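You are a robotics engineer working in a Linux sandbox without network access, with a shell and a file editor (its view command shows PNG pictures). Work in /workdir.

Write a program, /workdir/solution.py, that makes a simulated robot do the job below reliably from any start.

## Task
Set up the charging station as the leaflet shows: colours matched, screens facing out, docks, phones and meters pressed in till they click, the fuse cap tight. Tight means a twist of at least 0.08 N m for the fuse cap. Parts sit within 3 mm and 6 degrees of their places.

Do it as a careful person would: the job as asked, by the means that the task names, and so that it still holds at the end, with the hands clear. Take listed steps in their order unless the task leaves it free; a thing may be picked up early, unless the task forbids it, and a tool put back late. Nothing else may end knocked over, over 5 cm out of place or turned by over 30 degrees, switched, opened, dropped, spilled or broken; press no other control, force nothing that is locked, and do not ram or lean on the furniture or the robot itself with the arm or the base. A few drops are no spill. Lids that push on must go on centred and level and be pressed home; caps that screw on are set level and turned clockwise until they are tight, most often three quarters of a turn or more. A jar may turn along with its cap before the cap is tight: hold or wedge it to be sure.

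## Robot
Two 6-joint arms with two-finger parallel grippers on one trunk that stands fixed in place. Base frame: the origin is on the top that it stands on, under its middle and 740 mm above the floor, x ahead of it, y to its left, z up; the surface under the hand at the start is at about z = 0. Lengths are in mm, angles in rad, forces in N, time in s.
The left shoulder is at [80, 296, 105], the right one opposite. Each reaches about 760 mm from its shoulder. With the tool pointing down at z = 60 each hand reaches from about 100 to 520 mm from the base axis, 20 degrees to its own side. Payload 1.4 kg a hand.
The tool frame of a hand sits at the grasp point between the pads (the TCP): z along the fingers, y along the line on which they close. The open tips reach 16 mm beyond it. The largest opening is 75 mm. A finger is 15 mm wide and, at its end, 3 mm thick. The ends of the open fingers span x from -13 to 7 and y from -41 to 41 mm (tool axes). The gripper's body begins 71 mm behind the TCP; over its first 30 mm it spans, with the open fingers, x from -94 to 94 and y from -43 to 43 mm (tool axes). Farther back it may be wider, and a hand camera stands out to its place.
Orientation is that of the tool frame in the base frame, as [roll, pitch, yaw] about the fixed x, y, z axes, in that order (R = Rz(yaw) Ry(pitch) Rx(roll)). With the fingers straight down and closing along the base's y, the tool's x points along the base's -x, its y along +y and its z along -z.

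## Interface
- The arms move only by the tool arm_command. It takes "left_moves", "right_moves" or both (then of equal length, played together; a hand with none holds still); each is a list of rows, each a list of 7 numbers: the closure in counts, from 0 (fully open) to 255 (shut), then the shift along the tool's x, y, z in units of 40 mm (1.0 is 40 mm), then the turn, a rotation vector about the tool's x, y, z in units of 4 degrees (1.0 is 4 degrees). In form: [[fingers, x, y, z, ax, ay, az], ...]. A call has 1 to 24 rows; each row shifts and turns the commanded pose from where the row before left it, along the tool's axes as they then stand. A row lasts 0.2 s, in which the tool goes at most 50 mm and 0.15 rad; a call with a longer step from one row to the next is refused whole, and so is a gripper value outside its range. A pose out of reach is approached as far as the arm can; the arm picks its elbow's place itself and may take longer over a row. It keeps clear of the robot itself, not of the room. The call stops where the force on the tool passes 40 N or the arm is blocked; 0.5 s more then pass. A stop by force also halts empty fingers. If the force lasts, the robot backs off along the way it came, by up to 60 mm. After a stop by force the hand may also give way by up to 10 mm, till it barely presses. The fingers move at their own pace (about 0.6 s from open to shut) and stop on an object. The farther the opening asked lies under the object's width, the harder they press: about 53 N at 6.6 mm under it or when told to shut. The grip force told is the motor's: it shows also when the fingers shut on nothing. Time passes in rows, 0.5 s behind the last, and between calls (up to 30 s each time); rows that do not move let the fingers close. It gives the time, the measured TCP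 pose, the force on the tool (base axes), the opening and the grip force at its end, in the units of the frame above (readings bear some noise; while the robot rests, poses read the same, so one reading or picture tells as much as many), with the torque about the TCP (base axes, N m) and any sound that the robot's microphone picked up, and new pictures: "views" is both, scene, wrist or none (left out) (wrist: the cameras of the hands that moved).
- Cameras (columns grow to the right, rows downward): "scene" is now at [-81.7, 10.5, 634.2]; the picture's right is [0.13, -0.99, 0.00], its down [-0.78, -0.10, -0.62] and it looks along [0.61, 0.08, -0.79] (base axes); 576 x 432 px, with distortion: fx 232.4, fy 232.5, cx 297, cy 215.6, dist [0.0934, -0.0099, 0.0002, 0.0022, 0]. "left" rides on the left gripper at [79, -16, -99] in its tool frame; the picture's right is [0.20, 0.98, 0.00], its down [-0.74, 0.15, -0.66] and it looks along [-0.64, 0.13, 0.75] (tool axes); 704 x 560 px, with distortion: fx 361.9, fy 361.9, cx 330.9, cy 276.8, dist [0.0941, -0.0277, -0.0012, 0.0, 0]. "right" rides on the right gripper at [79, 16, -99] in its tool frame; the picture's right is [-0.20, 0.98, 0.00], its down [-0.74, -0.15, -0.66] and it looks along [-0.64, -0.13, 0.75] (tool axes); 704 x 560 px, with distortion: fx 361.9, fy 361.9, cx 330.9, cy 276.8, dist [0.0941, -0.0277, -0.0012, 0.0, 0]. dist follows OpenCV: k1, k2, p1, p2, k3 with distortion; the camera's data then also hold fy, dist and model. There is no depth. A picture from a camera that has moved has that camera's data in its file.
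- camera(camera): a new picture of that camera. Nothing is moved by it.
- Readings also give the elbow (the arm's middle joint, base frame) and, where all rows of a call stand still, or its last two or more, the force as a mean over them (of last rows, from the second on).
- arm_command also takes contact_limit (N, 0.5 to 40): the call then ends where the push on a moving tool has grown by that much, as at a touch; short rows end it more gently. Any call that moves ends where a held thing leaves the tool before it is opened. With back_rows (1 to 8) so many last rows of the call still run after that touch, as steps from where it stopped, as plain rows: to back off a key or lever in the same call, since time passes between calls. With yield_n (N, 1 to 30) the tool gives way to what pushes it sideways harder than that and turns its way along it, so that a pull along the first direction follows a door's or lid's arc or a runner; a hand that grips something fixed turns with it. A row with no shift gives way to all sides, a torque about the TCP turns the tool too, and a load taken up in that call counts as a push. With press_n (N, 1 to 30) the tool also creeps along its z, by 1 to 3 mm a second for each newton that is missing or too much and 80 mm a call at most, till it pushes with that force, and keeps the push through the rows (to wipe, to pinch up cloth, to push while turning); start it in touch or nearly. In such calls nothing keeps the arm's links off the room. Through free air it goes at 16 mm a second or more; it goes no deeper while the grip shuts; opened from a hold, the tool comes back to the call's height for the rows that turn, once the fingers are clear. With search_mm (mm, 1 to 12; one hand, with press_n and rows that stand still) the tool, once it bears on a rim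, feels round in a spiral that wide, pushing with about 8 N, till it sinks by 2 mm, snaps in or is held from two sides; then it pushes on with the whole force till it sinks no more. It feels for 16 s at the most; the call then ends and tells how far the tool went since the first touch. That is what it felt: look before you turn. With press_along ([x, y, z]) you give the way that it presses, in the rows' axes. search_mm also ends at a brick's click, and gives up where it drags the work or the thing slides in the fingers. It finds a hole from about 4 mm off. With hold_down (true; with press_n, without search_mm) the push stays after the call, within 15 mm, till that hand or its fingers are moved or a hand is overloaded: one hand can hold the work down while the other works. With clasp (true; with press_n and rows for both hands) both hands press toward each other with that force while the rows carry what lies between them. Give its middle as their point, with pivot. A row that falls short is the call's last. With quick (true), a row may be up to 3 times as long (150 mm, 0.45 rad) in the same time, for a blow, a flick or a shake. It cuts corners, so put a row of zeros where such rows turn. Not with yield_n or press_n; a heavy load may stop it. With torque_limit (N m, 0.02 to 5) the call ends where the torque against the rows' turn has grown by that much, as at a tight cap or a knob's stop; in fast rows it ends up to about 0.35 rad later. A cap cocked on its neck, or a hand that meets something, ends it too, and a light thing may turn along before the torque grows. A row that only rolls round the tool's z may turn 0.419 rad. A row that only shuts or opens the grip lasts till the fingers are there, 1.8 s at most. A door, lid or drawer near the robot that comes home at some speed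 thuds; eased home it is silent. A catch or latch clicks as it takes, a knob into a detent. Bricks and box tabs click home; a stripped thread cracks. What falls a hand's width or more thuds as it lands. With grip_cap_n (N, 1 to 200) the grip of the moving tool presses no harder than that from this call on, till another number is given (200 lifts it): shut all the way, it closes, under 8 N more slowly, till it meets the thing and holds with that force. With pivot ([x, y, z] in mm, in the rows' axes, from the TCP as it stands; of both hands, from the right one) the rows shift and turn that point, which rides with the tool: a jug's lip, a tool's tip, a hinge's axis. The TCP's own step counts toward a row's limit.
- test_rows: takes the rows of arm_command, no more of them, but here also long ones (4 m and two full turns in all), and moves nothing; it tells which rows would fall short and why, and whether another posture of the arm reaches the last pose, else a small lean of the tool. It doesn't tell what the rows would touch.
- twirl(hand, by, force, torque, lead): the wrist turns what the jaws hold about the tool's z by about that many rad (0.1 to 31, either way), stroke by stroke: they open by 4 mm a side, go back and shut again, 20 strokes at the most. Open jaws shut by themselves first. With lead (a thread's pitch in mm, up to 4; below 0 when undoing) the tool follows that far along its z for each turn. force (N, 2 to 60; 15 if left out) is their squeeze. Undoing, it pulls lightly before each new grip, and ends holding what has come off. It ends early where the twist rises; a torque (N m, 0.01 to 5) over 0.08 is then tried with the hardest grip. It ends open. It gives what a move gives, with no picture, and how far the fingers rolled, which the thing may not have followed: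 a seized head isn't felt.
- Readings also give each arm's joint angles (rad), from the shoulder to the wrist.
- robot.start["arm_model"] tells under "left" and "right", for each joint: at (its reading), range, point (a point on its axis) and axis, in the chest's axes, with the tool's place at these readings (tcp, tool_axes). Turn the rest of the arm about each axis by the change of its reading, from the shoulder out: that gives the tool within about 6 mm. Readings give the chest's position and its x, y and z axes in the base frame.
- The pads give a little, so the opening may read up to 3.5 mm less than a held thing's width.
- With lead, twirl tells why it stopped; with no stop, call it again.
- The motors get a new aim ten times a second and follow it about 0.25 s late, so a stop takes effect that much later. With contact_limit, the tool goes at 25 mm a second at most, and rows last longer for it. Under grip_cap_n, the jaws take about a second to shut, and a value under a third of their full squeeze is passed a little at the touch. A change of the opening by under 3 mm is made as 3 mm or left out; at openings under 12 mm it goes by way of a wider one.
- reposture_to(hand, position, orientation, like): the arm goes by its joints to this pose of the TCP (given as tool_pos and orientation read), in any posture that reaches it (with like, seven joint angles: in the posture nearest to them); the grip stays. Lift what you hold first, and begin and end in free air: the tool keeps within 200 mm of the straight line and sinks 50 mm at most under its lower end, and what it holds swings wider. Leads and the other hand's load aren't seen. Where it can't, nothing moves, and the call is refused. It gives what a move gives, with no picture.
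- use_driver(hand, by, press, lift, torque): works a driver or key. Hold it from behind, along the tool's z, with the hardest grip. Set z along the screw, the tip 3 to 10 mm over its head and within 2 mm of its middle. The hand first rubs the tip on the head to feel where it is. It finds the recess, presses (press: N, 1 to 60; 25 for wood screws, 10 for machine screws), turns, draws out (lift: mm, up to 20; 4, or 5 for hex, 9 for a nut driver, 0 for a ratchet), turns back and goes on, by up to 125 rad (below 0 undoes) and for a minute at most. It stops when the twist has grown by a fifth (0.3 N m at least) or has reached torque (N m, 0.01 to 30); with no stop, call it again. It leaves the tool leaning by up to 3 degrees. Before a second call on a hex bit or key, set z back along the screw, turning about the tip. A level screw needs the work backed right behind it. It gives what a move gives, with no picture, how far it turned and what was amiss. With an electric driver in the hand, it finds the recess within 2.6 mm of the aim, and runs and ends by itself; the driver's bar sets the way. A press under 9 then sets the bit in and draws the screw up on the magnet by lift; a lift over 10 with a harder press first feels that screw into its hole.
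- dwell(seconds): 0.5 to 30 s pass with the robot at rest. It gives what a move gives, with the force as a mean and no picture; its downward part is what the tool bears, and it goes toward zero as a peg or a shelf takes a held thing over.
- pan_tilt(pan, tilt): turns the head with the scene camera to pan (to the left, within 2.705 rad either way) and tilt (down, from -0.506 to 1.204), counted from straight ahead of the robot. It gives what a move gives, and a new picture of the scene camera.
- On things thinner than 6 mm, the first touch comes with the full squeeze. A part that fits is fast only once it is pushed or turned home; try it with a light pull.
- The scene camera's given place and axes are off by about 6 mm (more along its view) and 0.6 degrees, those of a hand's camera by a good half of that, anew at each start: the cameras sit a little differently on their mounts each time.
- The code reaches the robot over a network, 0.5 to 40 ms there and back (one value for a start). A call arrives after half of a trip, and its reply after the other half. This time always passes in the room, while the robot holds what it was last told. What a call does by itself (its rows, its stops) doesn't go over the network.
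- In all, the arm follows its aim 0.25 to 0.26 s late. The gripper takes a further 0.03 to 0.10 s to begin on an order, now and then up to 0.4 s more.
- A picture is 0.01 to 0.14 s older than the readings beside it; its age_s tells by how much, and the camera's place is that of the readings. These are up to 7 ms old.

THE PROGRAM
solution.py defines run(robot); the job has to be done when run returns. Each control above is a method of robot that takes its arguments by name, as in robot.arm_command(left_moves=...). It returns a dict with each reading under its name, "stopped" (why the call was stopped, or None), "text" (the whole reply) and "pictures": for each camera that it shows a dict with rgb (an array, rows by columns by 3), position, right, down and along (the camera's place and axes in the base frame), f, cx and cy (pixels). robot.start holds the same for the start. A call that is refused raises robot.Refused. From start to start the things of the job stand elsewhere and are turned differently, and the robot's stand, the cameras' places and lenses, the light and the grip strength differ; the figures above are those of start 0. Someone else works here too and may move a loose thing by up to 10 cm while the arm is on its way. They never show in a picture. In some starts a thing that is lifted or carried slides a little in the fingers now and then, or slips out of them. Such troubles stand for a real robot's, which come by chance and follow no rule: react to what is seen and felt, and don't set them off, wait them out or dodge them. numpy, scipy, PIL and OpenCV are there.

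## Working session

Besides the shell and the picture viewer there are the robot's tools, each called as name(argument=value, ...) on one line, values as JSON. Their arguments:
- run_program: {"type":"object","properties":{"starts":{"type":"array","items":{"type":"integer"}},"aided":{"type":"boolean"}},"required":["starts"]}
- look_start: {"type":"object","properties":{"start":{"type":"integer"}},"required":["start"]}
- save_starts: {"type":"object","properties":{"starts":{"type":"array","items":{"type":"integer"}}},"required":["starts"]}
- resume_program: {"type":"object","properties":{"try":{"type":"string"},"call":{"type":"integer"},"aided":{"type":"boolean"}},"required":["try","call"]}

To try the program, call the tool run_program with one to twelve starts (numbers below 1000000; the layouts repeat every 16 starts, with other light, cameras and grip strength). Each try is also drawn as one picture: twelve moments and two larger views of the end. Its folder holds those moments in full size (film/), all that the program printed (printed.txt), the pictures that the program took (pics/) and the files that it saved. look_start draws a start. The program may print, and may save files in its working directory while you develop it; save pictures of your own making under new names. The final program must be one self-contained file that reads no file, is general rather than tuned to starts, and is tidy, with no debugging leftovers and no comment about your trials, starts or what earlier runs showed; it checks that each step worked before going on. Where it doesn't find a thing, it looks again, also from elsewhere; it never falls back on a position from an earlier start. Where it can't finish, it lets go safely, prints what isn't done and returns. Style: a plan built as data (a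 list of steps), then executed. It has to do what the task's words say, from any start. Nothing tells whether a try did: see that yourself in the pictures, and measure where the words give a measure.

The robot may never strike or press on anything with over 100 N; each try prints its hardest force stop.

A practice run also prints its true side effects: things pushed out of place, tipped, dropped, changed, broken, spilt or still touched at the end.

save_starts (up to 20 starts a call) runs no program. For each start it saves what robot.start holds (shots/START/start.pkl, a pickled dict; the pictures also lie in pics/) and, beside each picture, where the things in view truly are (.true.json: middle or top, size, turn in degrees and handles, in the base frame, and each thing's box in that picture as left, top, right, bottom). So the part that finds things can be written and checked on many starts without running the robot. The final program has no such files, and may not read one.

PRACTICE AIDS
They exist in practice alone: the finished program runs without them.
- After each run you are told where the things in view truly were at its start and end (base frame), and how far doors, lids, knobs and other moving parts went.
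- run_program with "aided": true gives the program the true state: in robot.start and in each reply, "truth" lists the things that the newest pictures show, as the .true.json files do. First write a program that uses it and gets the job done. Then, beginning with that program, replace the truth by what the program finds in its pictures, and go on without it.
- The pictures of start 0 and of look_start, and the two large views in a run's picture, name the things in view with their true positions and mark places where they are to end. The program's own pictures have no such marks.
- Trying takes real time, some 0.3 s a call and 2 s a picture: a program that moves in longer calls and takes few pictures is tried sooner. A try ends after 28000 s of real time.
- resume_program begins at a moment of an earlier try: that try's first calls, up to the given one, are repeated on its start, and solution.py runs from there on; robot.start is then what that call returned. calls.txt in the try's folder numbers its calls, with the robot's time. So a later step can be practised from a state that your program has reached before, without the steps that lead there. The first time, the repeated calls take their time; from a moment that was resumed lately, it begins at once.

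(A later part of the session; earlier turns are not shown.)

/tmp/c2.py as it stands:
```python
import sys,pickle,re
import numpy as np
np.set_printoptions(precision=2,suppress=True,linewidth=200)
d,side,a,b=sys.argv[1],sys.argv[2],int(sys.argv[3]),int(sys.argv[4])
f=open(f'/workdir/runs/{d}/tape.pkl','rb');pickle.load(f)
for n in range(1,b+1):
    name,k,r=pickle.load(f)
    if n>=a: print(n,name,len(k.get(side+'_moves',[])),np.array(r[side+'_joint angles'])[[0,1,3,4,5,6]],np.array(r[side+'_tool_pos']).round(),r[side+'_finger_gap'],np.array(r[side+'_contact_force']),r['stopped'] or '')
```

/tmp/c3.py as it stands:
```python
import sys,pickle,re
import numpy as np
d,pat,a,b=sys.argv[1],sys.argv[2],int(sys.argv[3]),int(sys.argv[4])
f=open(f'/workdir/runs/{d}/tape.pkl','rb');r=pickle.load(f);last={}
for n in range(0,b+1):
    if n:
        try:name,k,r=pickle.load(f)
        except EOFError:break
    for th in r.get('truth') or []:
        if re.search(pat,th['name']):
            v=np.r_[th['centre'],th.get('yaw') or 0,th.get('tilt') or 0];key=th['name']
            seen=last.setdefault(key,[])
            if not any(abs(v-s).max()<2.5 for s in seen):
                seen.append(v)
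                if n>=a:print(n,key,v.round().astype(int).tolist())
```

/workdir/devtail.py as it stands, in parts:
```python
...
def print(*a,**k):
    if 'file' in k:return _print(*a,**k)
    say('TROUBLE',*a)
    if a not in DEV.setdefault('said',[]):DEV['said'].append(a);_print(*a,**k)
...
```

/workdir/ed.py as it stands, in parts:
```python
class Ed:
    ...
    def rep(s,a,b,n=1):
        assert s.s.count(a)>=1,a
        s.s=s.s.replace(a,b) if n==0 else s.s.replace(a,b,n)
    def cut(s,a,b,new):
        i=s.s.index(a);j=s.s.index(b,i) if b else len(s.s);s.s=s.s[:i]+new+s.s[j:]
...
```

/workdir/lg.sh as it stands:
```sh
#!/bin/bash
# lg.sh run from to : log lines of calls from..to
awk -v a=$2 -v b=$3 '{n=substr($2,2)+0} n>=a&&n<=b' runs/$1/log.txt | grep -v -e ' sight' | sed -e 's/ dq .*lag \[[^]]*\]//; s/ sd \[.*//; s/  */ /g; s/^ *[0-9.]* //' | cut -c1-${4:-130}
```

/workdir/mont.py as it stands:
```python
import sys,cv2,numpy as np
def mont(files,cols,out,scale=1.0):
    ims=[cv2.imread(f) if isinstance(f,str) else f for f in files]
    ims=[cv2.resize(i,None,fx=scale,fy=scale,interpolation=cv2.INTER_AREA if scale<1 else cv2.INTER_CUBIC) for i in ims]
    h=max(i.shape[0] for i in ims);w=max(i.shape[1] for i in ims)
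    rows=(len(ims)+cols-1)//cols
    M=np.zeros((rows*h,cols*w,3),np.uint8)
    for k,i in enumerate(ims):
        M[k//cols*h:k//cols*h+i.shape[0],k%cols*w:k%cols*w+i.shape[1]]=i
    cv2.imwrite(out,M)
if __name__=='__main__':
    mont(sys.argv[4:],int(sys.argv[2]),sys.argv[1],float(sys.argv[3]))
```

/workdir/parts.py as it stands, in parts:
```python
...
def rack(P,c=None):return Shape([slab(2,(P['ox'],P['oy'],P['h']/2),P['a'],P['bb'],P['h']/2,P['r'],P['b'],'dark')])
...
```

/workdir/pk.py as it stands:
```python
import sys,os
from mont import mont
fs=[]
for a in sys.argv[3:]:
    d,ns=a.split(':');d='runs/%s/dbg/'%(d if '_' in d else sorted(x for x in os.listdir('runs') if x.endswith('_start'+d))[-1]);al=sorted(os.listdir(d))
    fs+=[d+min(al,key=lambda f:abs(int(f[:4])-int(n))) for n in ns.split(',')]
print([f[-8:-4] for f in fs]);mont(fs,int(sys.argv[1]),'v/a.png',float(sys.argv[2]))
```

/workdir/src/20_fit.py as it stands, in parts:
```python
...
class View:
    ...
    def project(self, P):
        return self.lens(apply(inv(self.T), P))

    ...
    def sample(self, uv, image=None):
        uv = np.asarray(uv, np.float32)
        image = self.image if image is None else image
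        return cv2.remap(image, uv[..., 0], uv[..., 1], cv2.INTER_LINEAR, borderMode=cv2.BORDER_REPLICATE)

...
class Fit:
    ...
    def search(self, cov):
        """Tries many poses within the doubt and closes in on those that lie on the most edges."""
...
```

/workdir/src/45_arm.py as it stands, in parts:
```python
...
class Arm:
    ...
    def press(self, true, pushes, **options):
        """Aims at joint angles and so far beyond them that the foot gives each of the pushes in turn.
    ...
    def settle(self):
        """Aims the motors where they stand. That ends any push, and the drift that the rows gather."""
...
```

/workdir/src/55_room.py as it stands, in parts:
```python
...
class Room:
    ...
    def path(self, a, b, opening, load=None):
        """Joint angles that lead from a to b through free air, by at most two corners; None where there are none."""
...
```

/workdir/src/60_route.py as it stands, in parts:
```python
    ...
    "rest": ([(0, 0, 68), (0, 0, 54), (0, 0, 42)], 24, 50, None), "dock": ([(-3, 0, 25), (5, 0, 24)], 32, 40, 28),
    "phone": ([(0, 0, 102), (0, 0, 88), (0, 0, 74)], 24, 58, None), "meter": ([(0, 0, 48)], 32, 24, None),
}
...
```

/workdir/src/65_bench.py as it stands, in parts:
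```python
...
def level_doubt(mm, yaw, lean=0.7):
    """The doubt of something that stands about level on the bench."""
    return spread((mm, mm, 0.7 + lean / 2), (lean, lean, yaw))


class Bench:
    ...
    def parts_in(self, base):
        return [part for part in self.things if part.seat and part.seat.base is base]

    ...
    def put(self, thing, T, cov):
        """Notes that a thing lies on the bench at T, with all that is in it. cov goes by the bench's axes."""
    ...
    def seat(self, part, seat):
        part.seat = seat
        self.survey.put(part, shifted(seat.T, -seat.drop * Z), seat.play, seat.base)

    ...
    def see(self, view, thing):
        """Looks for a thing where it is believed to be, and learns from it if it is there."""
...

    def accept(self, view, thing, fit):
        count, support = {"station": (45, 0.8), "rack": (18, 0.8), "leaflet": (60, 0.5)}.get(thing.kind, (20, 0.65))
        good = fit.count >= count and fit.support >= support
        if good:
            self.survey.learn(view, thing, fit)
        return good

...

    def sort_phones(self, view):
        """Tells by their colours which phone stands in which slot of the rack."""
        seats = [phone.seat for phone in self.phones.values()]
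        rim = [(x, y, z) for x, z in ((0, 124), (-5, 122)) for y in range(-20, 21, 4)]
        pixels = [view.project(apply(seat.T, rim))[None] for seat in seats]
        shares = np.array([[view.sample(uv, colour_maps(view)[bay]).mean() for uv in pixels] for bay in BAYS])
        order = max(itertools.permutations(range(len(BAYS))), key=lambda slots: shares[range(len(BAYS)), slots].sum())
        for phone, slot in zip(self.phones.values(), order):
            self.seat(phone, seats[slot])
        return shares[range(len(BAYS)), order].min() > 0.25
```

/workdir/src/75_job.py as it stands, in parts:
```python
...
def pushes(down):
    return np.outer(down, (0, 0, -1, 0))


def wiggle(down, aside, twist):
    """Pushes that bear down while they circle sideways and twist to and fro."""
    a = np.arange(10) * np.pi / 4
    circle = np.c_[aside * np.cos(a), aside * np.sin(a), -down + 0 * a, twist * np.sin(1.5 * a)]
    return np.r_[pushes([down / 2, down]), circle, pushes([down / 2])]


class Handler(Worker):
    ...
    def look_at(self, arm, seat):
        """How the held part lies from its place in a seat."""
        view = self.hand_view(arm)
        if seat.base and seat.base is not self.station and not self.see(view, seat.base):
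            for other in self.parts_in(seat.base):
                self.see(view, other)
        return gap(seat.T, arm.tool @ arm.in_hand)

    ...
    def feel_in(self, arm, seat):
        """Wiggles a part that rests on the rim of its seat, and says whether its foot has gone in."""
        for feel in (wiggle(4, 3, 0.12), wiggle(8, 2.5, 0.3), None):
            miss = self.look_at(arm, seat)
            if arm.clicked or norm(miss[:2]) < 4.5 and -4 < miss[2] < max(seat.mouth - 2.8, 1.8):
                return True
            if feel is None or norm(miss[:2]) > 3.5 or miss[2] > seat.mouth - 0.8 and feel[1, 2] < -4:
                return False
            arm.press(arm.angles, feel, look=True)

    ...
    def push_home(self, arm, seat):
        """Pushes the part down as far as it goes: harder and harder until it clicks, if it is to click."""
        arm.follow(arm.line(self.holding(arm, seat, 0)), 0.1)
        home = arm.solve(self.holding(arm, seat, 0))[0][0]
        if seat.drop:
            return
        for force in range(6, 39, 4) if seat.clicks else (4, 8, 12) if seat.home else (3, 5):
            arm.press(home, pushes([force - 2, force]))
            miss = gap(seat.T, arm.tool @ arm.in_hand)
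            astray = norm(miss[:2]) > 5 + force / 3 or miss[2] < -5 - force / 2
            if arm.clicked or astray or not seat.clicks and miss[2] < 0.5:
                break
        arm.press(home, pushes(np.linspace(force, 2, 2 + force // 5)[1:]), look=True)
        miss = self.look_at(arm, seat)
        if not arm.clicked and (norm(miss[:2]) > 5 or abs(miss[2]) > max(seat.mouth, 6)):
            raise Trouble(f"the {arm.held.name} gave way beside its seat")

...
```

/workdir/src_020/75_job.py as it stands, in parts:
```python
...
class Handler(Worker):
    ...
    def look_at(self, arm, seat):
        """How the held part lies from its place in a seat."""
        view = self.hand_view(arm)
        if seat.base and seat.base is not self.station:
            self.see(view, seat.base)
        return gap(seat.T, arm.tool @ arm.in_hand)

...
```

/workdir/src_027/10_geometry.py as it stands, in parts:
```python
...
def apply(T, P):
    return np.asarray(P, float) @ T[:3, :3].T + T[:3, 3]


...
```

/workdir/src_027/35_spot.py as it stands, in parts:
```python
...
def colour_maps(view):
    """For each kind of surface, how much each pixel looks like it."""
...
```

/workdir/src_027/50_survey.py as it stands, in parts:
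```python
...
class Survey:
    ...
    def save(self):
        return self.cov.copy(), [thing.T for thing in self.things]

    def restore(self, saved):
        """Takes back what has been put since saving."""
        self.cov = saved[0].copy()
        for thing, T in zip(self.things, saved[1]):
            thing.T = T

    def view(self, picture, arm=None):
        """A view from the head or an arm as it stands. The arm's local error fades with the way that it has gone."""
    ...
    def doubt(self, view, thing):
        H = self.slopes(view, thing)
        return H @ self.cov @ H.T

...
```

```bash
cd /workdir; grep -e STEP -e ROUTE -e TROUBLE -e TEXT runs/028_start33/log.txt | cut -c1-190 | sed 's/  */ /g' | uniq | awk '/STEP the (red|green|blue|yellow) phone/{f=1} f' | head -40
```

```text
 673.5 #357 STEP the green phone
 673.5 #357 ROUTE green phone [361.94 262.37 8.48] -1 [('left', 't40 z74 w58', array([451.79, -40.88]))]
 709.2 #378 TEXT arm_command None ['heard: snap']
 714.1 #382 STEP the red phone
 714.1 #382 ROUTE red phone [466.27 260.51 8.05] -2 [('left', 't24 z102 w58', array([448.78, 115.14]))]
 729.0 #386 TROUBLE the red phone: the red phone was not where it had been
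 729.0 #386 ROUTE red phone [413.24 262.33 8.32] -2 [('left', 't32 z88 w58', array([448.83, 114.99]))]
 755.4 #403 TEXT arm_command None ['heard: snap']
 761.2 #407 STEP the blue phone
 761.2 #407 ROUTE blue phone [464.58 260.27 7.71] -3 [('left', 't56 z88 w58', array([ 453.03, -118.8 ]))]
 803.0 #432 TEXT arm_command stopped in row 3 (left hand): the arm was blocked; the commanded pose is now the measured one ['stopped in row 3 (left hand): the arm was blocked; the command
 805.2 #433 TEXT arm_command stopped in row 6 (left hand): the arm was blocked; the commanded pose is now the measured one ['stopped in row 6 (left hand): the arm was blocked; the command
 807.1 #434 TEXT arm_command stopped in row 7 (left hand): the arm was blocked; the commanded pose is now the measured one ['stopped in row 7 (left hand): the arm was blocked; the command
 809.0 #435 TEXT arm_command stopped in row 7 (left hand): the arm was blocked; the commanded pose is now the measured one ['stopped in row 7 (left hand): the arm was blocked; the command
 810.8 #436 TEXT arm_command stopped in row 7 (left hand): the arm was blocked; the commanded pose is now the measured one ['stopped in row 7 (left hand): the arm was blocked; the command
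 812.6 #437 TEXT arm_command stopped in row 7 (left hand): the arm was blocked; the commanded pose is now the measured one ['stopped in row 7 (left hand): the arm was blocked; the command
 814.5 #438 TEXT arm_command stopped in row 7 (left hand): the arm was blocked; the commanded pose is now the measured one ['stopped in row 7 (left hand): the arm was blocked; the command
 814.5 #438 TROUBLE the blue phone gave way beside its seat; trying another way
 817.2 #440 TROUBLE the hand is caught; trying another way
 844.0 #457 ROUTE blue phone [465.16 260.14 7.57] -1 [('left', 't68 z102 w58', array([ 452.99, -118.87]))]
 989.7 #564 TROUBLE the blue phone did not go into its seat; trying another way
1022.0 #582 TROUBLE the blue phone gave way beside its seat; trying another way
1045.2 #596 TROUBLE the blue phone gave way beside its seat; trying another way
1142.0 #658 TROUBLE the blue phone gave way beside its seat; trying another way
1273.8 #747 TROUBLE the blue phone did not go into its seat; trying another way
1285.7 #754 ROUTE blue phone [ 173.53 -163.87 1.6 ] -88 [('left', 't52 z74 w58', array([ 452.96, -118.78]))]
1321.7 #774 TEXT arm_command None ['heard: snap']
1329.6 #780 STEP the yellow phone
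1329.6 #780 TROUBLE the yellow phone: no yellow phone got into its seat
1329.6 #780 STEP the yellow phone
1329.6 #780 TROUBLE the yellow phone: no yellow phone got into its seat
1329.6 #780 STEP the red bay's meter
1329.6 #780 ROUTE meter [ 293.24 -146.37 8.69] 3 [('left', 't36 z48 w24', array([381.61, 114.06]))]
1356.5 #799 TEXT arm_command None ['heard: snap']
1361.7 #803 STEP the yellow bay's meter
1361.7 #803 ROUTE meter [ 299.61 -241.94 10.69] 4 [('right', 't32 z48 w24', array([383.29, 36.47]))]
1390.5 #822 TEXT arm_command None ['heard: snap']
1395.6 #826 STEP the green bay's meter
1395.6 #826 ROUTE meter [ 296.84 -194.09 9.83] 5 [('right', 't32 z48 w24', array([384.97, -41.43]))]
1426.1 #847 TEXT arm_command None ['heard: snap']
```

```bash
cd /workdir && grep -e STEP -e ROUTE -e TROUBLE -e TEXT runs/028_start47/log.txt | cut -c1-190 | sed 's/  */ /g' | uniq | awk '/STEP the .* meter/{f=1} f' | head -30
```

```text
 862.1 #475 STEP the red bay's meter
 862.1 #475 ROUTE meter [221.5 -78.19 8.92] 4 [('left', 't36 z48 w24', array([338.43, 310.76]))]
 889.9 #492 TEXT arm_command None ['heard: snap']
 894.9 #496 STEP the yellow bay's meter
 894.9 #496 ROUTE meter [218.86 -30.05 10.08] 4 [('right', 't20 z48 w24', array([221.56, -78.39])), ('left', 't36 z48 w24', array([339.1 , 233.13]))]
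1015.4 #577 TROUBLE the meter did not go into its seat; trying another way
1111.6 #643 TROUBLE the meter did not go into its seat; trying another way
1213.6 #714 TROUBLE the meter did not go into its seat; trying another way
1315.5 #782 TROUBLE the meter did not go into its seat; trying another way
1315.5 #782 TROUBLE the way to the seat of the meter is blocked; trying another way
1325.6 #789 ROUTE meter [ 303.91 -206.52 1.41] 0 [('right', 't44 z48 w24', array([339.59, 155.34])), ('left', 't36 z48 w24', array([338.94, 233.34]))]
1370.8 #823 ROUTE meter [339.15 155.65 27.03] 0 [('left', 't36 z48 w24', array([338.91, 233.56]))]
1400.9 #843 TEXT arm_command None ['heard: snap']
1406.0 #847 STEP the green bay's meter
1406.0 #847 ROUTE meter [215.76 12.81 10.65] 6 [('left', 't20 z48 w24', array([222.51, -79.17])), ('left', 't36 z48 w24', array([339.45, 155.54]))]
1508.9 #918 TROUBLE the meter did not go into its seat; trying another way
1552.9 #948 ROUTE meter [219.48 16.76 10.16] 4 [('left', 't20 z48 w24', array([219.77, -32.39])), ('left', 't24 z48 w24', array([339.29, 155.54]))]
1585.6 #972 ROUTE meter [223.06 -33.65 10.42] 4 [('left', 't24 z48 w24', array([339.28, 155.46]))]
1611.1 #991 TEXT arm_command None ['heard: snap']
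1616.6 #995 STEP the blue bay's meter
1616.6 #995 ROUTE meter [212.43 60.86 10.77] 7 [('left', 't16 z48 w24', array([219.74, -32.5 ])), ('left', 't24 z48 w24', array([339.89, 77.46]))]
1727.3 #1072 TROUBLE the meter did not go into its seat; trying another way
1746.0 #1087 ROUTE meter [216.31 62.42 10.12] 4 [('left', 't4 z48 w24', array([224.15, -80.63])), ('left', 't44 z48 w24', array([339.76, 77.48]))]
1820.9 #1135 TROUBLE the meter gave way beside its seat; trying another way
1932.2 #1205 TROUBLE the meter did not go into its seat; trying another way
2053.9 #1285 TROUBLE the meter did not go into its seat; trying another way
2176.7 #1361 TROUBLE the meter did not go into its seat; trying another way
2283.6 #1432 TROUBLE the meter did not go into its seat; trying another way
2393.0 #1506 TROUBLE the meter did not go into its seat; trying another way
2408.9 #1515 ROUTE meter [228.23 126.11 0.83] 135 [('right', 't40 z48 w24', array([339.66, 77.38]))]
```

```bash
cd /workdir && ./lg.sh 028_start33 414 441 120 | grep -v -e 'fit ' -e TEXT | head -44; python /tmp/c3.py 028_start33 'blue phone' 400 460 | tr '\n' ';' | cut -c1-900
```

```text
#416 move l 0.7 err [-0.79 -1.71 0.6 ] 
#416 held True 305 0.93 [ 0.55 0.05 -0. 0.06 -0.58 -0.01]
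#416 miss [-14.89 -1.29 27.46 -0.1 -0.42 -0.25] depth 6.4 F [-2.7 5.8 -3.6]
#418 move l 0.2 err [ 0.57 -0.51 1.8 ] 
#419 move l 0.1 err [-0.51 -0.79 2.63] 
#419 held True 305 0.90 [-0.56 -0.05 -0.03 -0.03 0.29 0.14]
#419 miss [-1.15 -0.85 15.97 -0.24 0.44 0.17] depth 6.4 F [ 2.1 -2.9 -0.3]
#426 lower [-0.5 -0.95 1.02] F [-2.3 2.3 0.3]
#426 held True 305 0.94 [ 1.02 0.23 0.06 0.15 -0.69 0.17]
#426 miss [ 0.31 -0.78 7.43 0.4 0.23 0.28] depth 6.4 F [-2.3 2.3 0.3]
#427 wiggle 4.0 [ 1.16 -4.87 -0.88] F [ 0.3 -0.3 0.5] 
#427 held True 305 0.91 [-0.38 -0.16 0.01 -0.09 0.15 -0.04]
#427 miss [-1.5 -3.31 0.75 -0.2 1.06 -0. ] depth 6.4 F [ 0.3 -0.3 0.5]
#428 move l 0.1 err [-2.97 -3.31 2.58] 
#429 press 6 [-3.69 -2.86 -1.61] F [ 0.3 -0.1 6.1] 
#430 press 10 [-4.91 -2.85 -3.18] F [-2.1 2.4 11. ] 
#431 press 14 [-5.58 -2.44 -4.24] F [-2. 1.2 16.5] 
#432 press 18 [-3.22 -3. 0.5 ] F [-0.2 -2.3 2.5] stopped in row 3 (left hand): the arm was blocked; the commanded pose i
#433 press 22 [-4.09 -3.01 -1.36] F [-0.6 -0.4 3.5] stopped in row 6 (left hand): the arm was blocked; the commanded pos
#434 press 26 [-4.69 -2.59 -1.92] F [-0.7 1.6 2.3] stopped in row 7 (left hand): the arm was blocked; the commanded pose
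#435 press 30 [-4.45 -3.21 -0.37] F [-1.1 1.6 1.3] stopped in row 7 (left hand): the arm was blocked; the commanded pose
#436 press 34 [-4.08 -3.33 -1.05] F [0.3 1. 2.6] stopped in row 7 (left hand): the arm was blocked; the commanded pose i
#437 press 38 [-5.89 -1.87 -4.13] F [ 0.1 -0.9 4.5] stopped in row 7 (left hand): the arm was blocked; the commanded pos
#438 press 33.5 [-4.96 -3.41 -0.55] F [-0.9 2. 1.3] stopped in row 7 (left hand): the arm was blocked; the commanded pos
#438 held True 305 0.90 [-0.13 0.04 0.02 0.03 0.01 0.01]
#438 miss [-5.66 -3.26 -2.63 -0.27 0.36 -1.18] depth 6.4 F [-0.9 2. 1.3]
#438 TROUBLE the blue phone gave way beside its seat; trying another way
#439 move l 0.3 err [ -3.59 -0.75 -17.59] 
#440 TROUBLE the hand is caught; trying another way
#441 move l 0.3 err [ 1.08 -1.55 1.78] 
413 blue phone [469, 255, 104, -93, 0];415 blue phone [439, -124, 134, -89, 1];418 blue phone [454, -124, 132, -89, 0];419 blue phone [454, -124, 124, -89, 1];426 blue phone [454, -126, 117, -89, 1];427 blue phone [454, -131, 117, -89, 1];439 blue phone [436, -130, 122, -91, 2];441 blue phone [437, -132, 143, -91, 2];442 blue phone [436, -130, 132, -91, 3];443 blue phone [471, 253, 124, -92, 1];445 blue phone [470, 252, 110, -92, 1];447 blue phone [474, 255, 105, -91, 0];451 blue phone [472, 254, 91, -91, 2];
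```

```bash
cd /workdir && ./lg.sh 028_start47 503 530 120 | grep -v -e 'fit station' -e 'fit [^m]' | head -50; python /tmp/c3.py 028_start47 'meter' 0 530 | tr '\n' ';' | sed 's/plug-in meter//g' | cut -c1-900; python pk.py 3 0.55 47:506,509,513,516,520,524
```

```text
#503 fingers 0 23.0 59.2
#504 move r 0.15 err [0.78 1.23 0.18] 
#504 held True 278 0.78 [-1.59 0.14 0.23 0. 1.62 -0.94]
#506 move r 0.7 err [-0.45 -0.77 -0.98] 
#506 held True 278 0.74 [ 1.03 0.01 -0.14 -0.04 -0.6 -0.03]
#506 fit meter rack ok 117 0.99 [ 1. 0.31 -0.99 -0.02 -0. 0.08]
#506 miss [-1.9 -0.12 33.67 -0.15 -0.19 -0.12] depth 12 F [1. 2. 0.7]
#508 move r 0.2 err [-0.3 -0.65 0.23] 
#509 move r 0.1 err [-0.36 -0.52 -0.31] 
#509 held True 277 0.79 [-0.66 0.01 -0.07 -0.04 0.81 -0.12]
#509 fit meter rack ok 125 0.99 [ 0.48 0.14 -0.65 -0.08 -0.15 -0.03]
#509 miss [-1.6 -0.98 18.46 -0.22 0.67 -0.12] depth 12 F [1.5 0. 0.1]
#511 lower [-0.37 -0.98 -2.63] F [-1.5 -0.8 2.1]
#511 held True 278 0.80 [-0.03 0.01 -0.05 0.01 0.12 -0.14]
#511 fit meter rack ok 134 0.99 [ 0.55 0.05 -0.55 -0.12 -0.15 -0.03]
#511 miss [-1.42 -1.07 9.46 -1.4 1.6 -0.27] depth 12 F [-1.5 -0.8 2.1]
#512 wiggle 4.0 [ 1.55 -4.81 -4.57] F [ 0.7 -0.4 -0.6] 
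#512 held True 277 0.79 [-0.17 -0.05 0.19 -0.1 0.02 0.11]
#512 fit meter rack NO 131 0.54 [ 0.58 -0.58 0.06 -0.67 0.03 0.79]
#512 fit meter NO 234 0.38 [-0.3 0.8 -0.3 -0.31 0.68 0.44]
#512 miss [ 0.1 -6.12 4.92 -2.56 1.22 -0.58] depth 12 F [ 0.7 -0.4 -0.6]
#514 move r 0.15 err [-0.15 -0.15 0.22] 
#516 move r 0.2 err [-0.73 -0.44 0.2 ] 
#517 move r 0.1 err [-0.56 -0.58 -0.23] 
#517 held True 277 0.80 [-0.09 -0.02 -0.03 -0.05 0.16 -0.19]
#517 fit meter rack NO 122 0.59 [ 0.82 -0.56 -0.15 -0.69 0.08 0.81]
#517 fit meter ok 29 0.79 [ 2.69 -1.7 -0.12 -0.18 0.54 1.74]
#517 fit meter NO 241 0.31 [-1.13 2.55 -0.32 -0.66 0.68 -0.4 ]
#517 miss [-2.65 0.07 19.01 0.04 0.4 -0.2 ] depth 12 F [-0.6 -0.1 1.5]
#519 lower [ 0.27 -0.28 -0.9 ] F [ 0.2 -0.4 2.1]
#519 held True 277 0.81 [ 0.12 -0. -0.09 -0.02 0.05 -0.08]
#519 fit meter rack NO 128 0.66 [ 0.5 -0.56 -0.09 -0.67 0.03 0.88]
#519 fit meter NO 13 0.62 [ 1.21 -1.12 -0.19 0.94 0.79 0.3 ]
#519 fit meter NO 254 0.34 [-1. 1.93 -0.03 -0.53 0.8 0.04]
#519 miss [ 0.14 -0.9 10.9 -1.36 0.67 -0.27] depth 12 F [ 0.2 -0.4 2.1]
#520 wiggle 4.0 [ 9.98 7.86 -0.16] F [ 1.7 0.2 -0.1] 
#520 held True 277 0.79 [ 0.02 -0.04 -0. -0.08 0.06 0.06]
#520 fit meter rack NO 118 0.64 [ 0.47 -0.78 -0.19 -0.66 0.09 0.87]
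#520 fit meter NO 14 0.50 [ 1.13 -0.99 -0.2 0.78 0.72 0.31]
#520 fit meter NO 266 0.25 [-0.6 1.3 -0.53 -1.8 0.44 -0.22]
#520 miss [12.13 6.61 11.25 0.2 -1.29 -1.1 ] depth 12 F [ 1.7 0.2 -0.1]
#522 move r 0.15 err [-0.04 0.43 0.08] 
#524 move r 0.2 err [-0.11 -0.48 -2.83] 
#525 move r 0.1 err [-1.35 -1.69 -1.55] 
#525 held True 276 0.79 [-0.1 0. 0.03 -0.03 0.05 -0.15]
#525 fit meter rack NO 125 0.69 [ 0.8 -0.43 -0.29 -0.62 0.08 0.92]
#525 fit meter ok 27 0.78 [ 1.74 -1.42 -0.58 0.07 -0.02 1.37]
#525 fit meter NO 241 0.27 [-1.14 1.64 -0.08 -1.65 0.51 -0.39]
#525 miss [-4.42 -1.41 17.42 -0.26 0.52 0.17] depth 12 F [ 0. -0.2 0.7]
#526 move r 0.1 err [-0.59 -0.59 -1.25] 
0  [207, 66, 41, -87, 0];0  [209, 18, 41, -87, 0];0  [212, -30, 41, -87, 0];0  [214, -78, 41, -87, 0];482  [215, -78, 62, -87, 0];483  [215, -78, 65, -87, 0];484  [336, 310, 92, -90, 2];486  [334, 310, 82, -90, 2];487  [335, 310, 75, -90, 2];488  [334, 310, 62, -90, 1];489  [333, 310, 59, -90, 2];504  [213, -29, 63, -87, 0];506  [214, -78, 74, -86, 0];508  [215, -79, 68, -86, 0];509  [215, -79, 59, -86, 0];511  [216, -78, 50, -86, 2];512  [206, 59, 41, -85, 0];512  [210, 11, 41, -85, 0];512  [217, -83, 45, -86, 3];514  [217, -83, 58, -86, 3];518  [218, -77, 59, -86, 1];520  [228, -71, 51, -87, 2];522  [228, -71, 63, -87, 2];530  [214, -60, 51, -85, 3];
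['0506', '0509', '0512', '0517', '0520', '0525']
```

View /workdir/v/a.png

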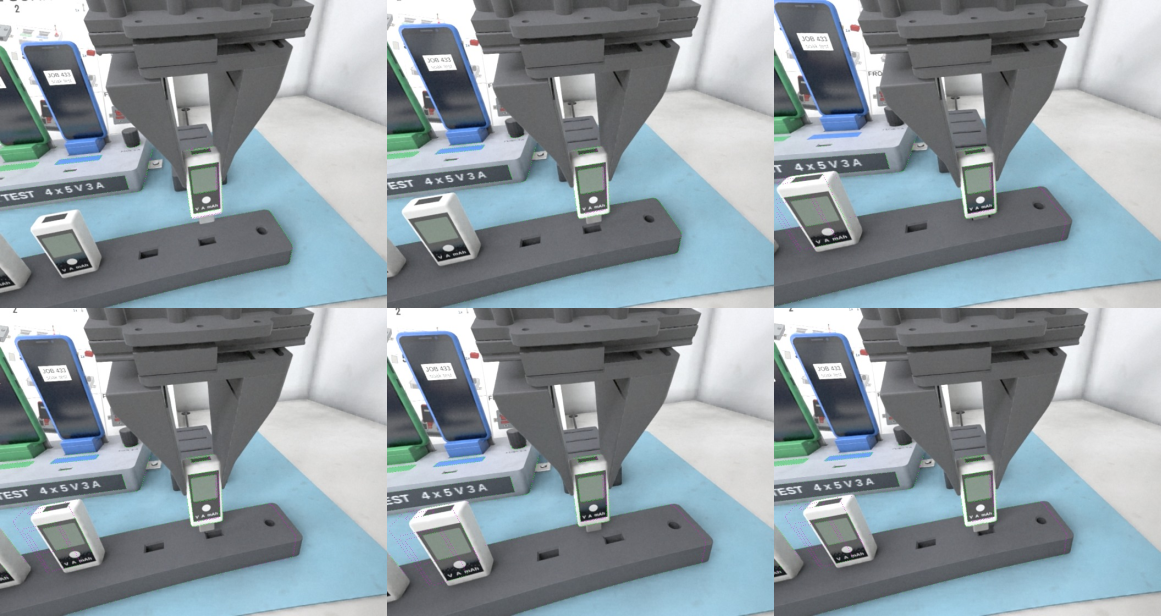

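```bash
cd /workdir && ./lg.sh 028_start33 415 427 120 | grep -e 'fit ' | head -30; python pk.py 2 0.7 33:419,426,427,438
```

```text
#416 fit red phone NO 386 0.26 [ 0.83 1.65 -0.6 -0.66 -0.08 -0.87]
#416 fit back rest NO 51 0.65 [ 2.01 -7.24 -0.66 -0.88 -0.26 -0.05]
#419 fit red phone NO 381 0.32 [-3.84 -0.91 1.12 -0.28 -0.32 -2.92]
#419 fit back rest NO 22 0.32 [ 0.5 -6.11 -3.34 -0.59 0.01 -0.04]
#426 fit red phone NO 386 0.28 [-2.65 -0.07 -0.04 -0.82 0.19 -2.16]
#426 fit back rest NO 16 0.12 [ 3.07 -2.89 3.64 -0.24 0.08 0.13]
#427 fit red phone NO 351 0.29 [-2.34 1.71 -0.37 -0.25 -0.02 -2.52]
#427 fit back rest ok 49 0.78 [ 3.35 -2.88 4.32 -0.67 -0.33 0.16]
#427 fit back rest NO 6 0.00 [-0.07 -0.21 0.03 0.02 0.02 0.01]
['0419', '0426', '0427', '0438']
```

View /workdir/v/a.png

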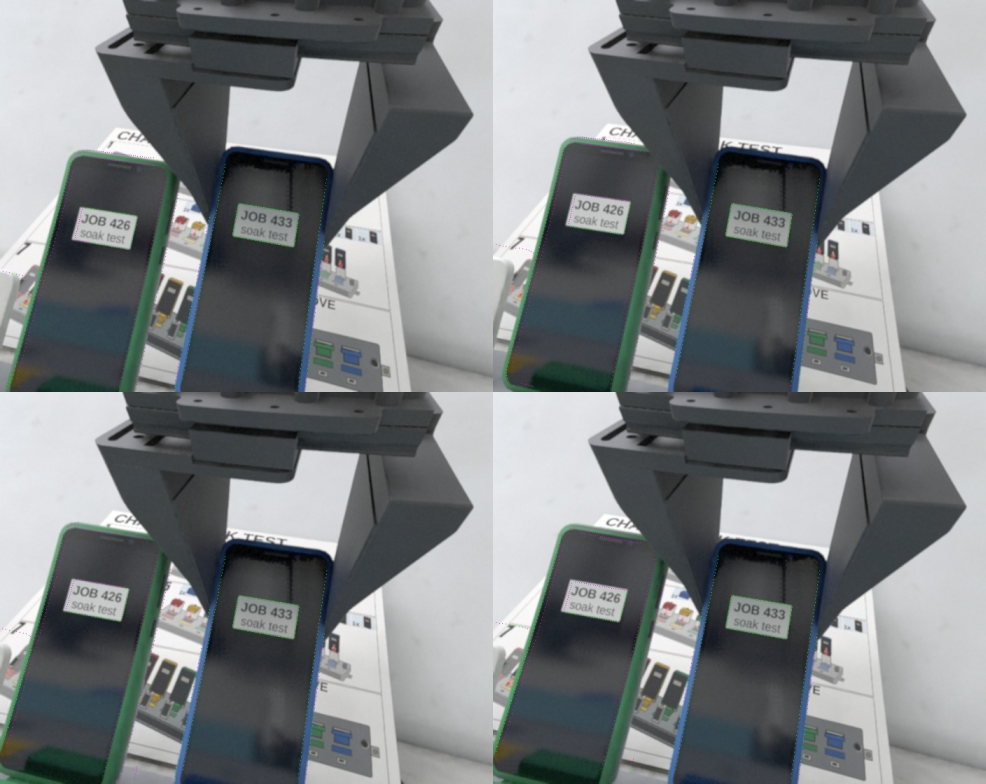

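```bash
cd /workdir && python - <<'E'
import glob,re
for f in sorted(glob.glob('runs/02[278]_start*/log.txt')):
    route='';ps=[];out=[]
    for l in open(f):
        if 'ROUTE' in l:
            route=re.sub(r'\s+',' ',l.split('ROUTE ')[1].split('[')[0])+re.search(r"'(t\d+ z\d+)",l)[1]
        m=re.search(r'press (\d+) \[.*F \[(.*?)\](.*)',l)
        if m:ps.append(m[1]+('B' if 'blocked' in m[3] else '(%.0f)'%float(m[2].split()[2])))
        if 'snap' in l:ps.append('S')
        if 'fingers' in l and ps:
            if any('B' in p for p in ps) or len(ps)>6:out.append(route+': '+' '.join(ps[2:]))
            ps=[]
    for o in out[:3]:print(f[5:16],o[:150])
E
```

```text
022_start33 blue dock t32 z25: 14(19) 18(22) 22(26) S 26(30)
022_start34 green dock t32 z25: 14(20) 18(22) 22(24) S 26(30)
022_start34 meter t28 z48: 14(19) 18(21) 22(24) S 26(28)
022_start38 yellow dock t32 z25: 14(17) 18(20) 22(24) 26(27) S 30(31)
022_start39 meter t32 z48: 14(18) 18(21) 22(25) S 26(28)
022_start40 yellow dock t32 z25: 14(19) 18(22) 22(24) S 26(29)
022_start44 blue dock t36 z25: 14(19) 18(23) 22(26) S 26(30)
022_start44 meter t32 z48: 14(20) 18(21) 22(23) S 26(30)
027_start33 blue dock t40 z25: 14(16) 18(21) 22B S 26B
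027_start33 meter t36 z48: 14(17) 18(21) 22(22) S 26(27)
027_start34 meter t36 z48: 14(19) 18(21) 22(24) S 26(28)
027_start36 red dock t32 z25: 14(18) 18(20) 22(24) S 26(29)
027_start37 green dock t32 z25: 14(19) 18(22) 22(25) S 26(29)
027_start44 red dock t32 z25: 14(18) 18(21) 22(21) S 26(26)
027_start44 green dock t44 z25: 14(16) 18(20) S 22B
027_start44 blue dock t32 z25: 14(18) 18(22) 22(24) S 26(29)
027_start47 red phone t24 z102: 14(12) 18(-0) 22(-0) 26(-0) 30(-0) 34(-1) 38(-0)
028_start33 blue dock t32 z25: 14(18) 18(21) 22(24) S 26(29)
028_start33 blue phone t56 z88: 14(16) 18B 22B 26B 30B 34B 38B 3(1)
028_start42 green dock t32 z25: 14(18) 18(22) 22(25) S 26(30)
028_start47 meter t24 z48: 14(16) 18(20) 22(23) S 26(28)
```

```bash
cd /workdir && cat > /tmp/e.py <<'E'
import sys;sys.path.insert(0,'/workdir')
from ed import Ed
with Ed('65_bench.py') as e:
    e.cut('    def sort_phones(self, view):',None,'''    def sort_phones(self, view):
        """Tells by their colours which phone stands in which slot of the rack. Says whether the view left no doubt."""
        bays = [bay for bay, phone in self.phones.items() if phone in self.parts_in(self.racks["phone"])]
        seats, each = [self.phones[bay].seat for bay in bays], range(len(bays))
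        rim = [(x, y, z) for x, z in ((0, 124), (-5, 122)) for y in range(-20, 21, 4)]
        pixels = [view.project(apply(seat.T, rim))[None] for seat in seats]
        shares = np.array([[view.sample(uv, colour_maps(view)[bay]).mean() for uv in pixels] for bay in bays])
        order = max(itertools.permutations(each), key=lambda slots: (shares + 0.04 * np.eye(len(bays)))[each, slots].sum())
        for bay, slot in zip(bays, order):
            self.seat(self.phones[bay], seats[slot])
        return shares[each, order].min() > 0.25
''')
    e.rep('''    def accept(self, view, thing, fit):''','''    def track(self, view, base):
        """Looks at a dock or a rack, or else at what stands in it. A rack is light and may have been dragged along."""
        for things in ([base], self.parts_in(base)):
            if sum(self.see(view, thing) for thing in things):
                return
            if base.kind == "rack":
                saved = self.survey.save()
                self.put(base, base.T, level_doubt(5, 2))
                if sum(self.see(view, thing) for thing in things):
                    return
                self.survey.restore(saved)

    def accept(self, view, thing, fit):''')
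with Ed('75_job.py') as e:
    e.rep('''        if seat.base and seat.base is not self.station and not self.see(view, seat.base):
            for other in self.parts_in(seat.base):
                self.see(view, other)
''','''        if seat.base and seat.base is not self.station:
            self.track(view, seat.base)
''')
    e.rep('''        for feel in (wiggle(4, 3, 0.12), wiggle(8, 2.5, 0.3), None):
''','''        gentle = seat.base.kind == "rack"
        for feel in (wiggle(4, 1, 0.05), wiggle(8, 1.5, 0.1), None) if gentle else (wiggle(4, 3, 0.12), wiggle(8, 2.5, 0.3), None):
''')
    e.rep('''        arm.press(home, pushes(np.linspace(force, 2, 2 + force // 5)[1:]), look=True)
        miss =''','''        arm.press(home, pushes(np.linspace(force, 2, 2 + force // 5)[1:]), look=True)
        if seat.clicks and not arm.clicked:
            arm.settle()
        miss =''')
E
python /tmp/e.py; python build.py; n=$(grep -m1 'fingers missed' runs/028_start42/log.txt | sed 's/.*#\([0-9]*\) .*/\1/'); ./lg.sh 028_start42 $((n-8)) $((n+3)) 130 | grep -v -e 'fit station' -e 'back rest' -e 'fit [rby]' | head -20; python /tmp/c2.py 028_start42 left $((n-4)) $((n-2)); grep -n 'seat.base.kind\|wiggle(' src/75_job.py | cut -c1-150
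```

```text
2411 lines
#384 move r 0.25 err [0.17 1.07 1.05] 
#384 STEP the green phone
#384 ROUTE green phone [289.36 300.82 8.52] -8 [('left', 't40 z88 w58', array([457.39, -46.97]))]
#386 move r 1.0 err [ 0.8 -0.57 1.09] 
#388 move l 1.0 err [ 0.44 0.13 -1.29] 
#388 fit phone rack ok 24 1.00 [-0.37 -0.76 0.84 0.1 -0.05 -0.41]
#388 fit green phone ok 297 0.95 [-0.27 0.34 -0.07 0.16 -4.55 0.06]
#389 move l 0.3 err [ 1.95 -0.57 8.03] out of reach
#389 fit green phone ok 411 0.91 [-0.41 -0.29 -0.13 -0.14 0.9 0.23]
#390 move l 0.2 err [ 2.73 -0.59 13.93] out of reach
#392 fingers 69 69.1 0.0
#392 TROUBLE the green phone: the fingers missed the green phone
#393 move l 0.3 err [0.89 0.07 0.5 ] 
#395 move l 1.0 err [ 0.63 -0.9 -0.5 ] 
#395 fit phone rack ok 115 1.00 [ 0.73 -0.02 -0.75 0.07 0.31 -0.21]
#395 fit green phone ok 269 0.93 [-0. 0.27 -0.25 0.11 -0.26 -0.33]
#395 TROUBLE the green phone: no grip was found for the green phone
#395 TROUBLE the green phone: no grip was found for the green phone
#395 STEP the red phone
#395 ROUTE red phone [340.46 292.66 8.14] -7 [('left', 't28 z102 w58', array([457.79, 108.9 ]))]
388 arm_command 8 [-0.06 -0.62  2.19  0.93  1.45 -0.17] [282. 300. 164.] 69.1 [0.  0.2 1.5] 
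389 arm_command 9 [-0.09 -0.76  2.48  0.71  1.43 -0.19] [274. 303. 110.] 69.1 [ 1.3 -1.2  1.1] 
390 arm_command 4 [-0.09 -0.76  2.48  0.7   1.42 -0.19] [275. 303. 110.] 69.1 [ 0.7 -0.7  2. ] 
13:def wiggle(down, aside, twist):
182:        gentle = seat.base.kind == "rack"
183:        for feel in (wiggle(4, 1, 0.05), wiggle(8, 1.5, 0.1), None) if gentle else (wiggle(4, 3, 0.12), wiggle(8, 2.5, 0.3), None):
193:        arm.press(arm.angles, wiggle(4, 3, 0.12))
```

```bash
cd /workdir && cat > /tmp/e.py <<'E'
import sys;sys.path.insert(0,'/workdir')
from ed import Ed
with Ed('60_route.py') as e:
    e.rep('"phone": ([(0, 0, 102), (0, 0, 88), (0, 0, 74)]','"phone": ([(0, 0, 88), (0, 0, 100), (0, 0, 74)]')
with Ed('75_job.py') as e:
    e.rep('''        gentle = seat.base.kind == "rack"
        for feel in (wiggle(4, 1, 0.05), wiggle(8, 1.5, 0.1), None) if gentle else (wiggle(4, 3, 0.12), wiggle(8, 2.5, 0.3), None):
''','''        share = 0.45 if seat.base.kind == "rack" else 1
        for feel in (wiggle(4, 3 * share, 0.12 * share), wiggle(8, 2.5 * share, 0.3 * share), None):
''')
E
python /tmp/e.py; python build.py; (timeout 560 python plantest.py 0 1 2 3 4 5 6 > /tmp/p1.txt 2>&1 & timeout 560 python plantest.py 7 8 9 10 11 12 13 14 > /tmp/p2.txt 2>&1; wait); cat /tmp/p1.txt /tmp/p2.txt | grep -c '=='; grep -i -e none -e Error /tmp/p1.txt /tmp/p2.txt | cut -c1-200 | head -5; head -4 /tmp/p1.txt | cut -c1-600
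```

```text
2411 lines
15
== 0 [409.  42.]
fu:r20 ca:r20 re0:r60 re0:r44 re0:r32 re:r28 do:r24+l32 do:l16+r36 do:l32 do:l32 ph:l32 ph:l28 ph:l48 ph:l32 me0:l36 me0:l36 me1:r36 me:r36 6 s
== 1 [409.  -8.]
fu:r20 ca:r16 re0:r48 re0:r36 re0:r28 re:r28 do:l32 do:l32 do:l36+r32 do:r32 ph:l40 ph:l28 ph:l56 ph:l32 me0:r40 me0:r36 me1:r32 me:r32 5 s
```

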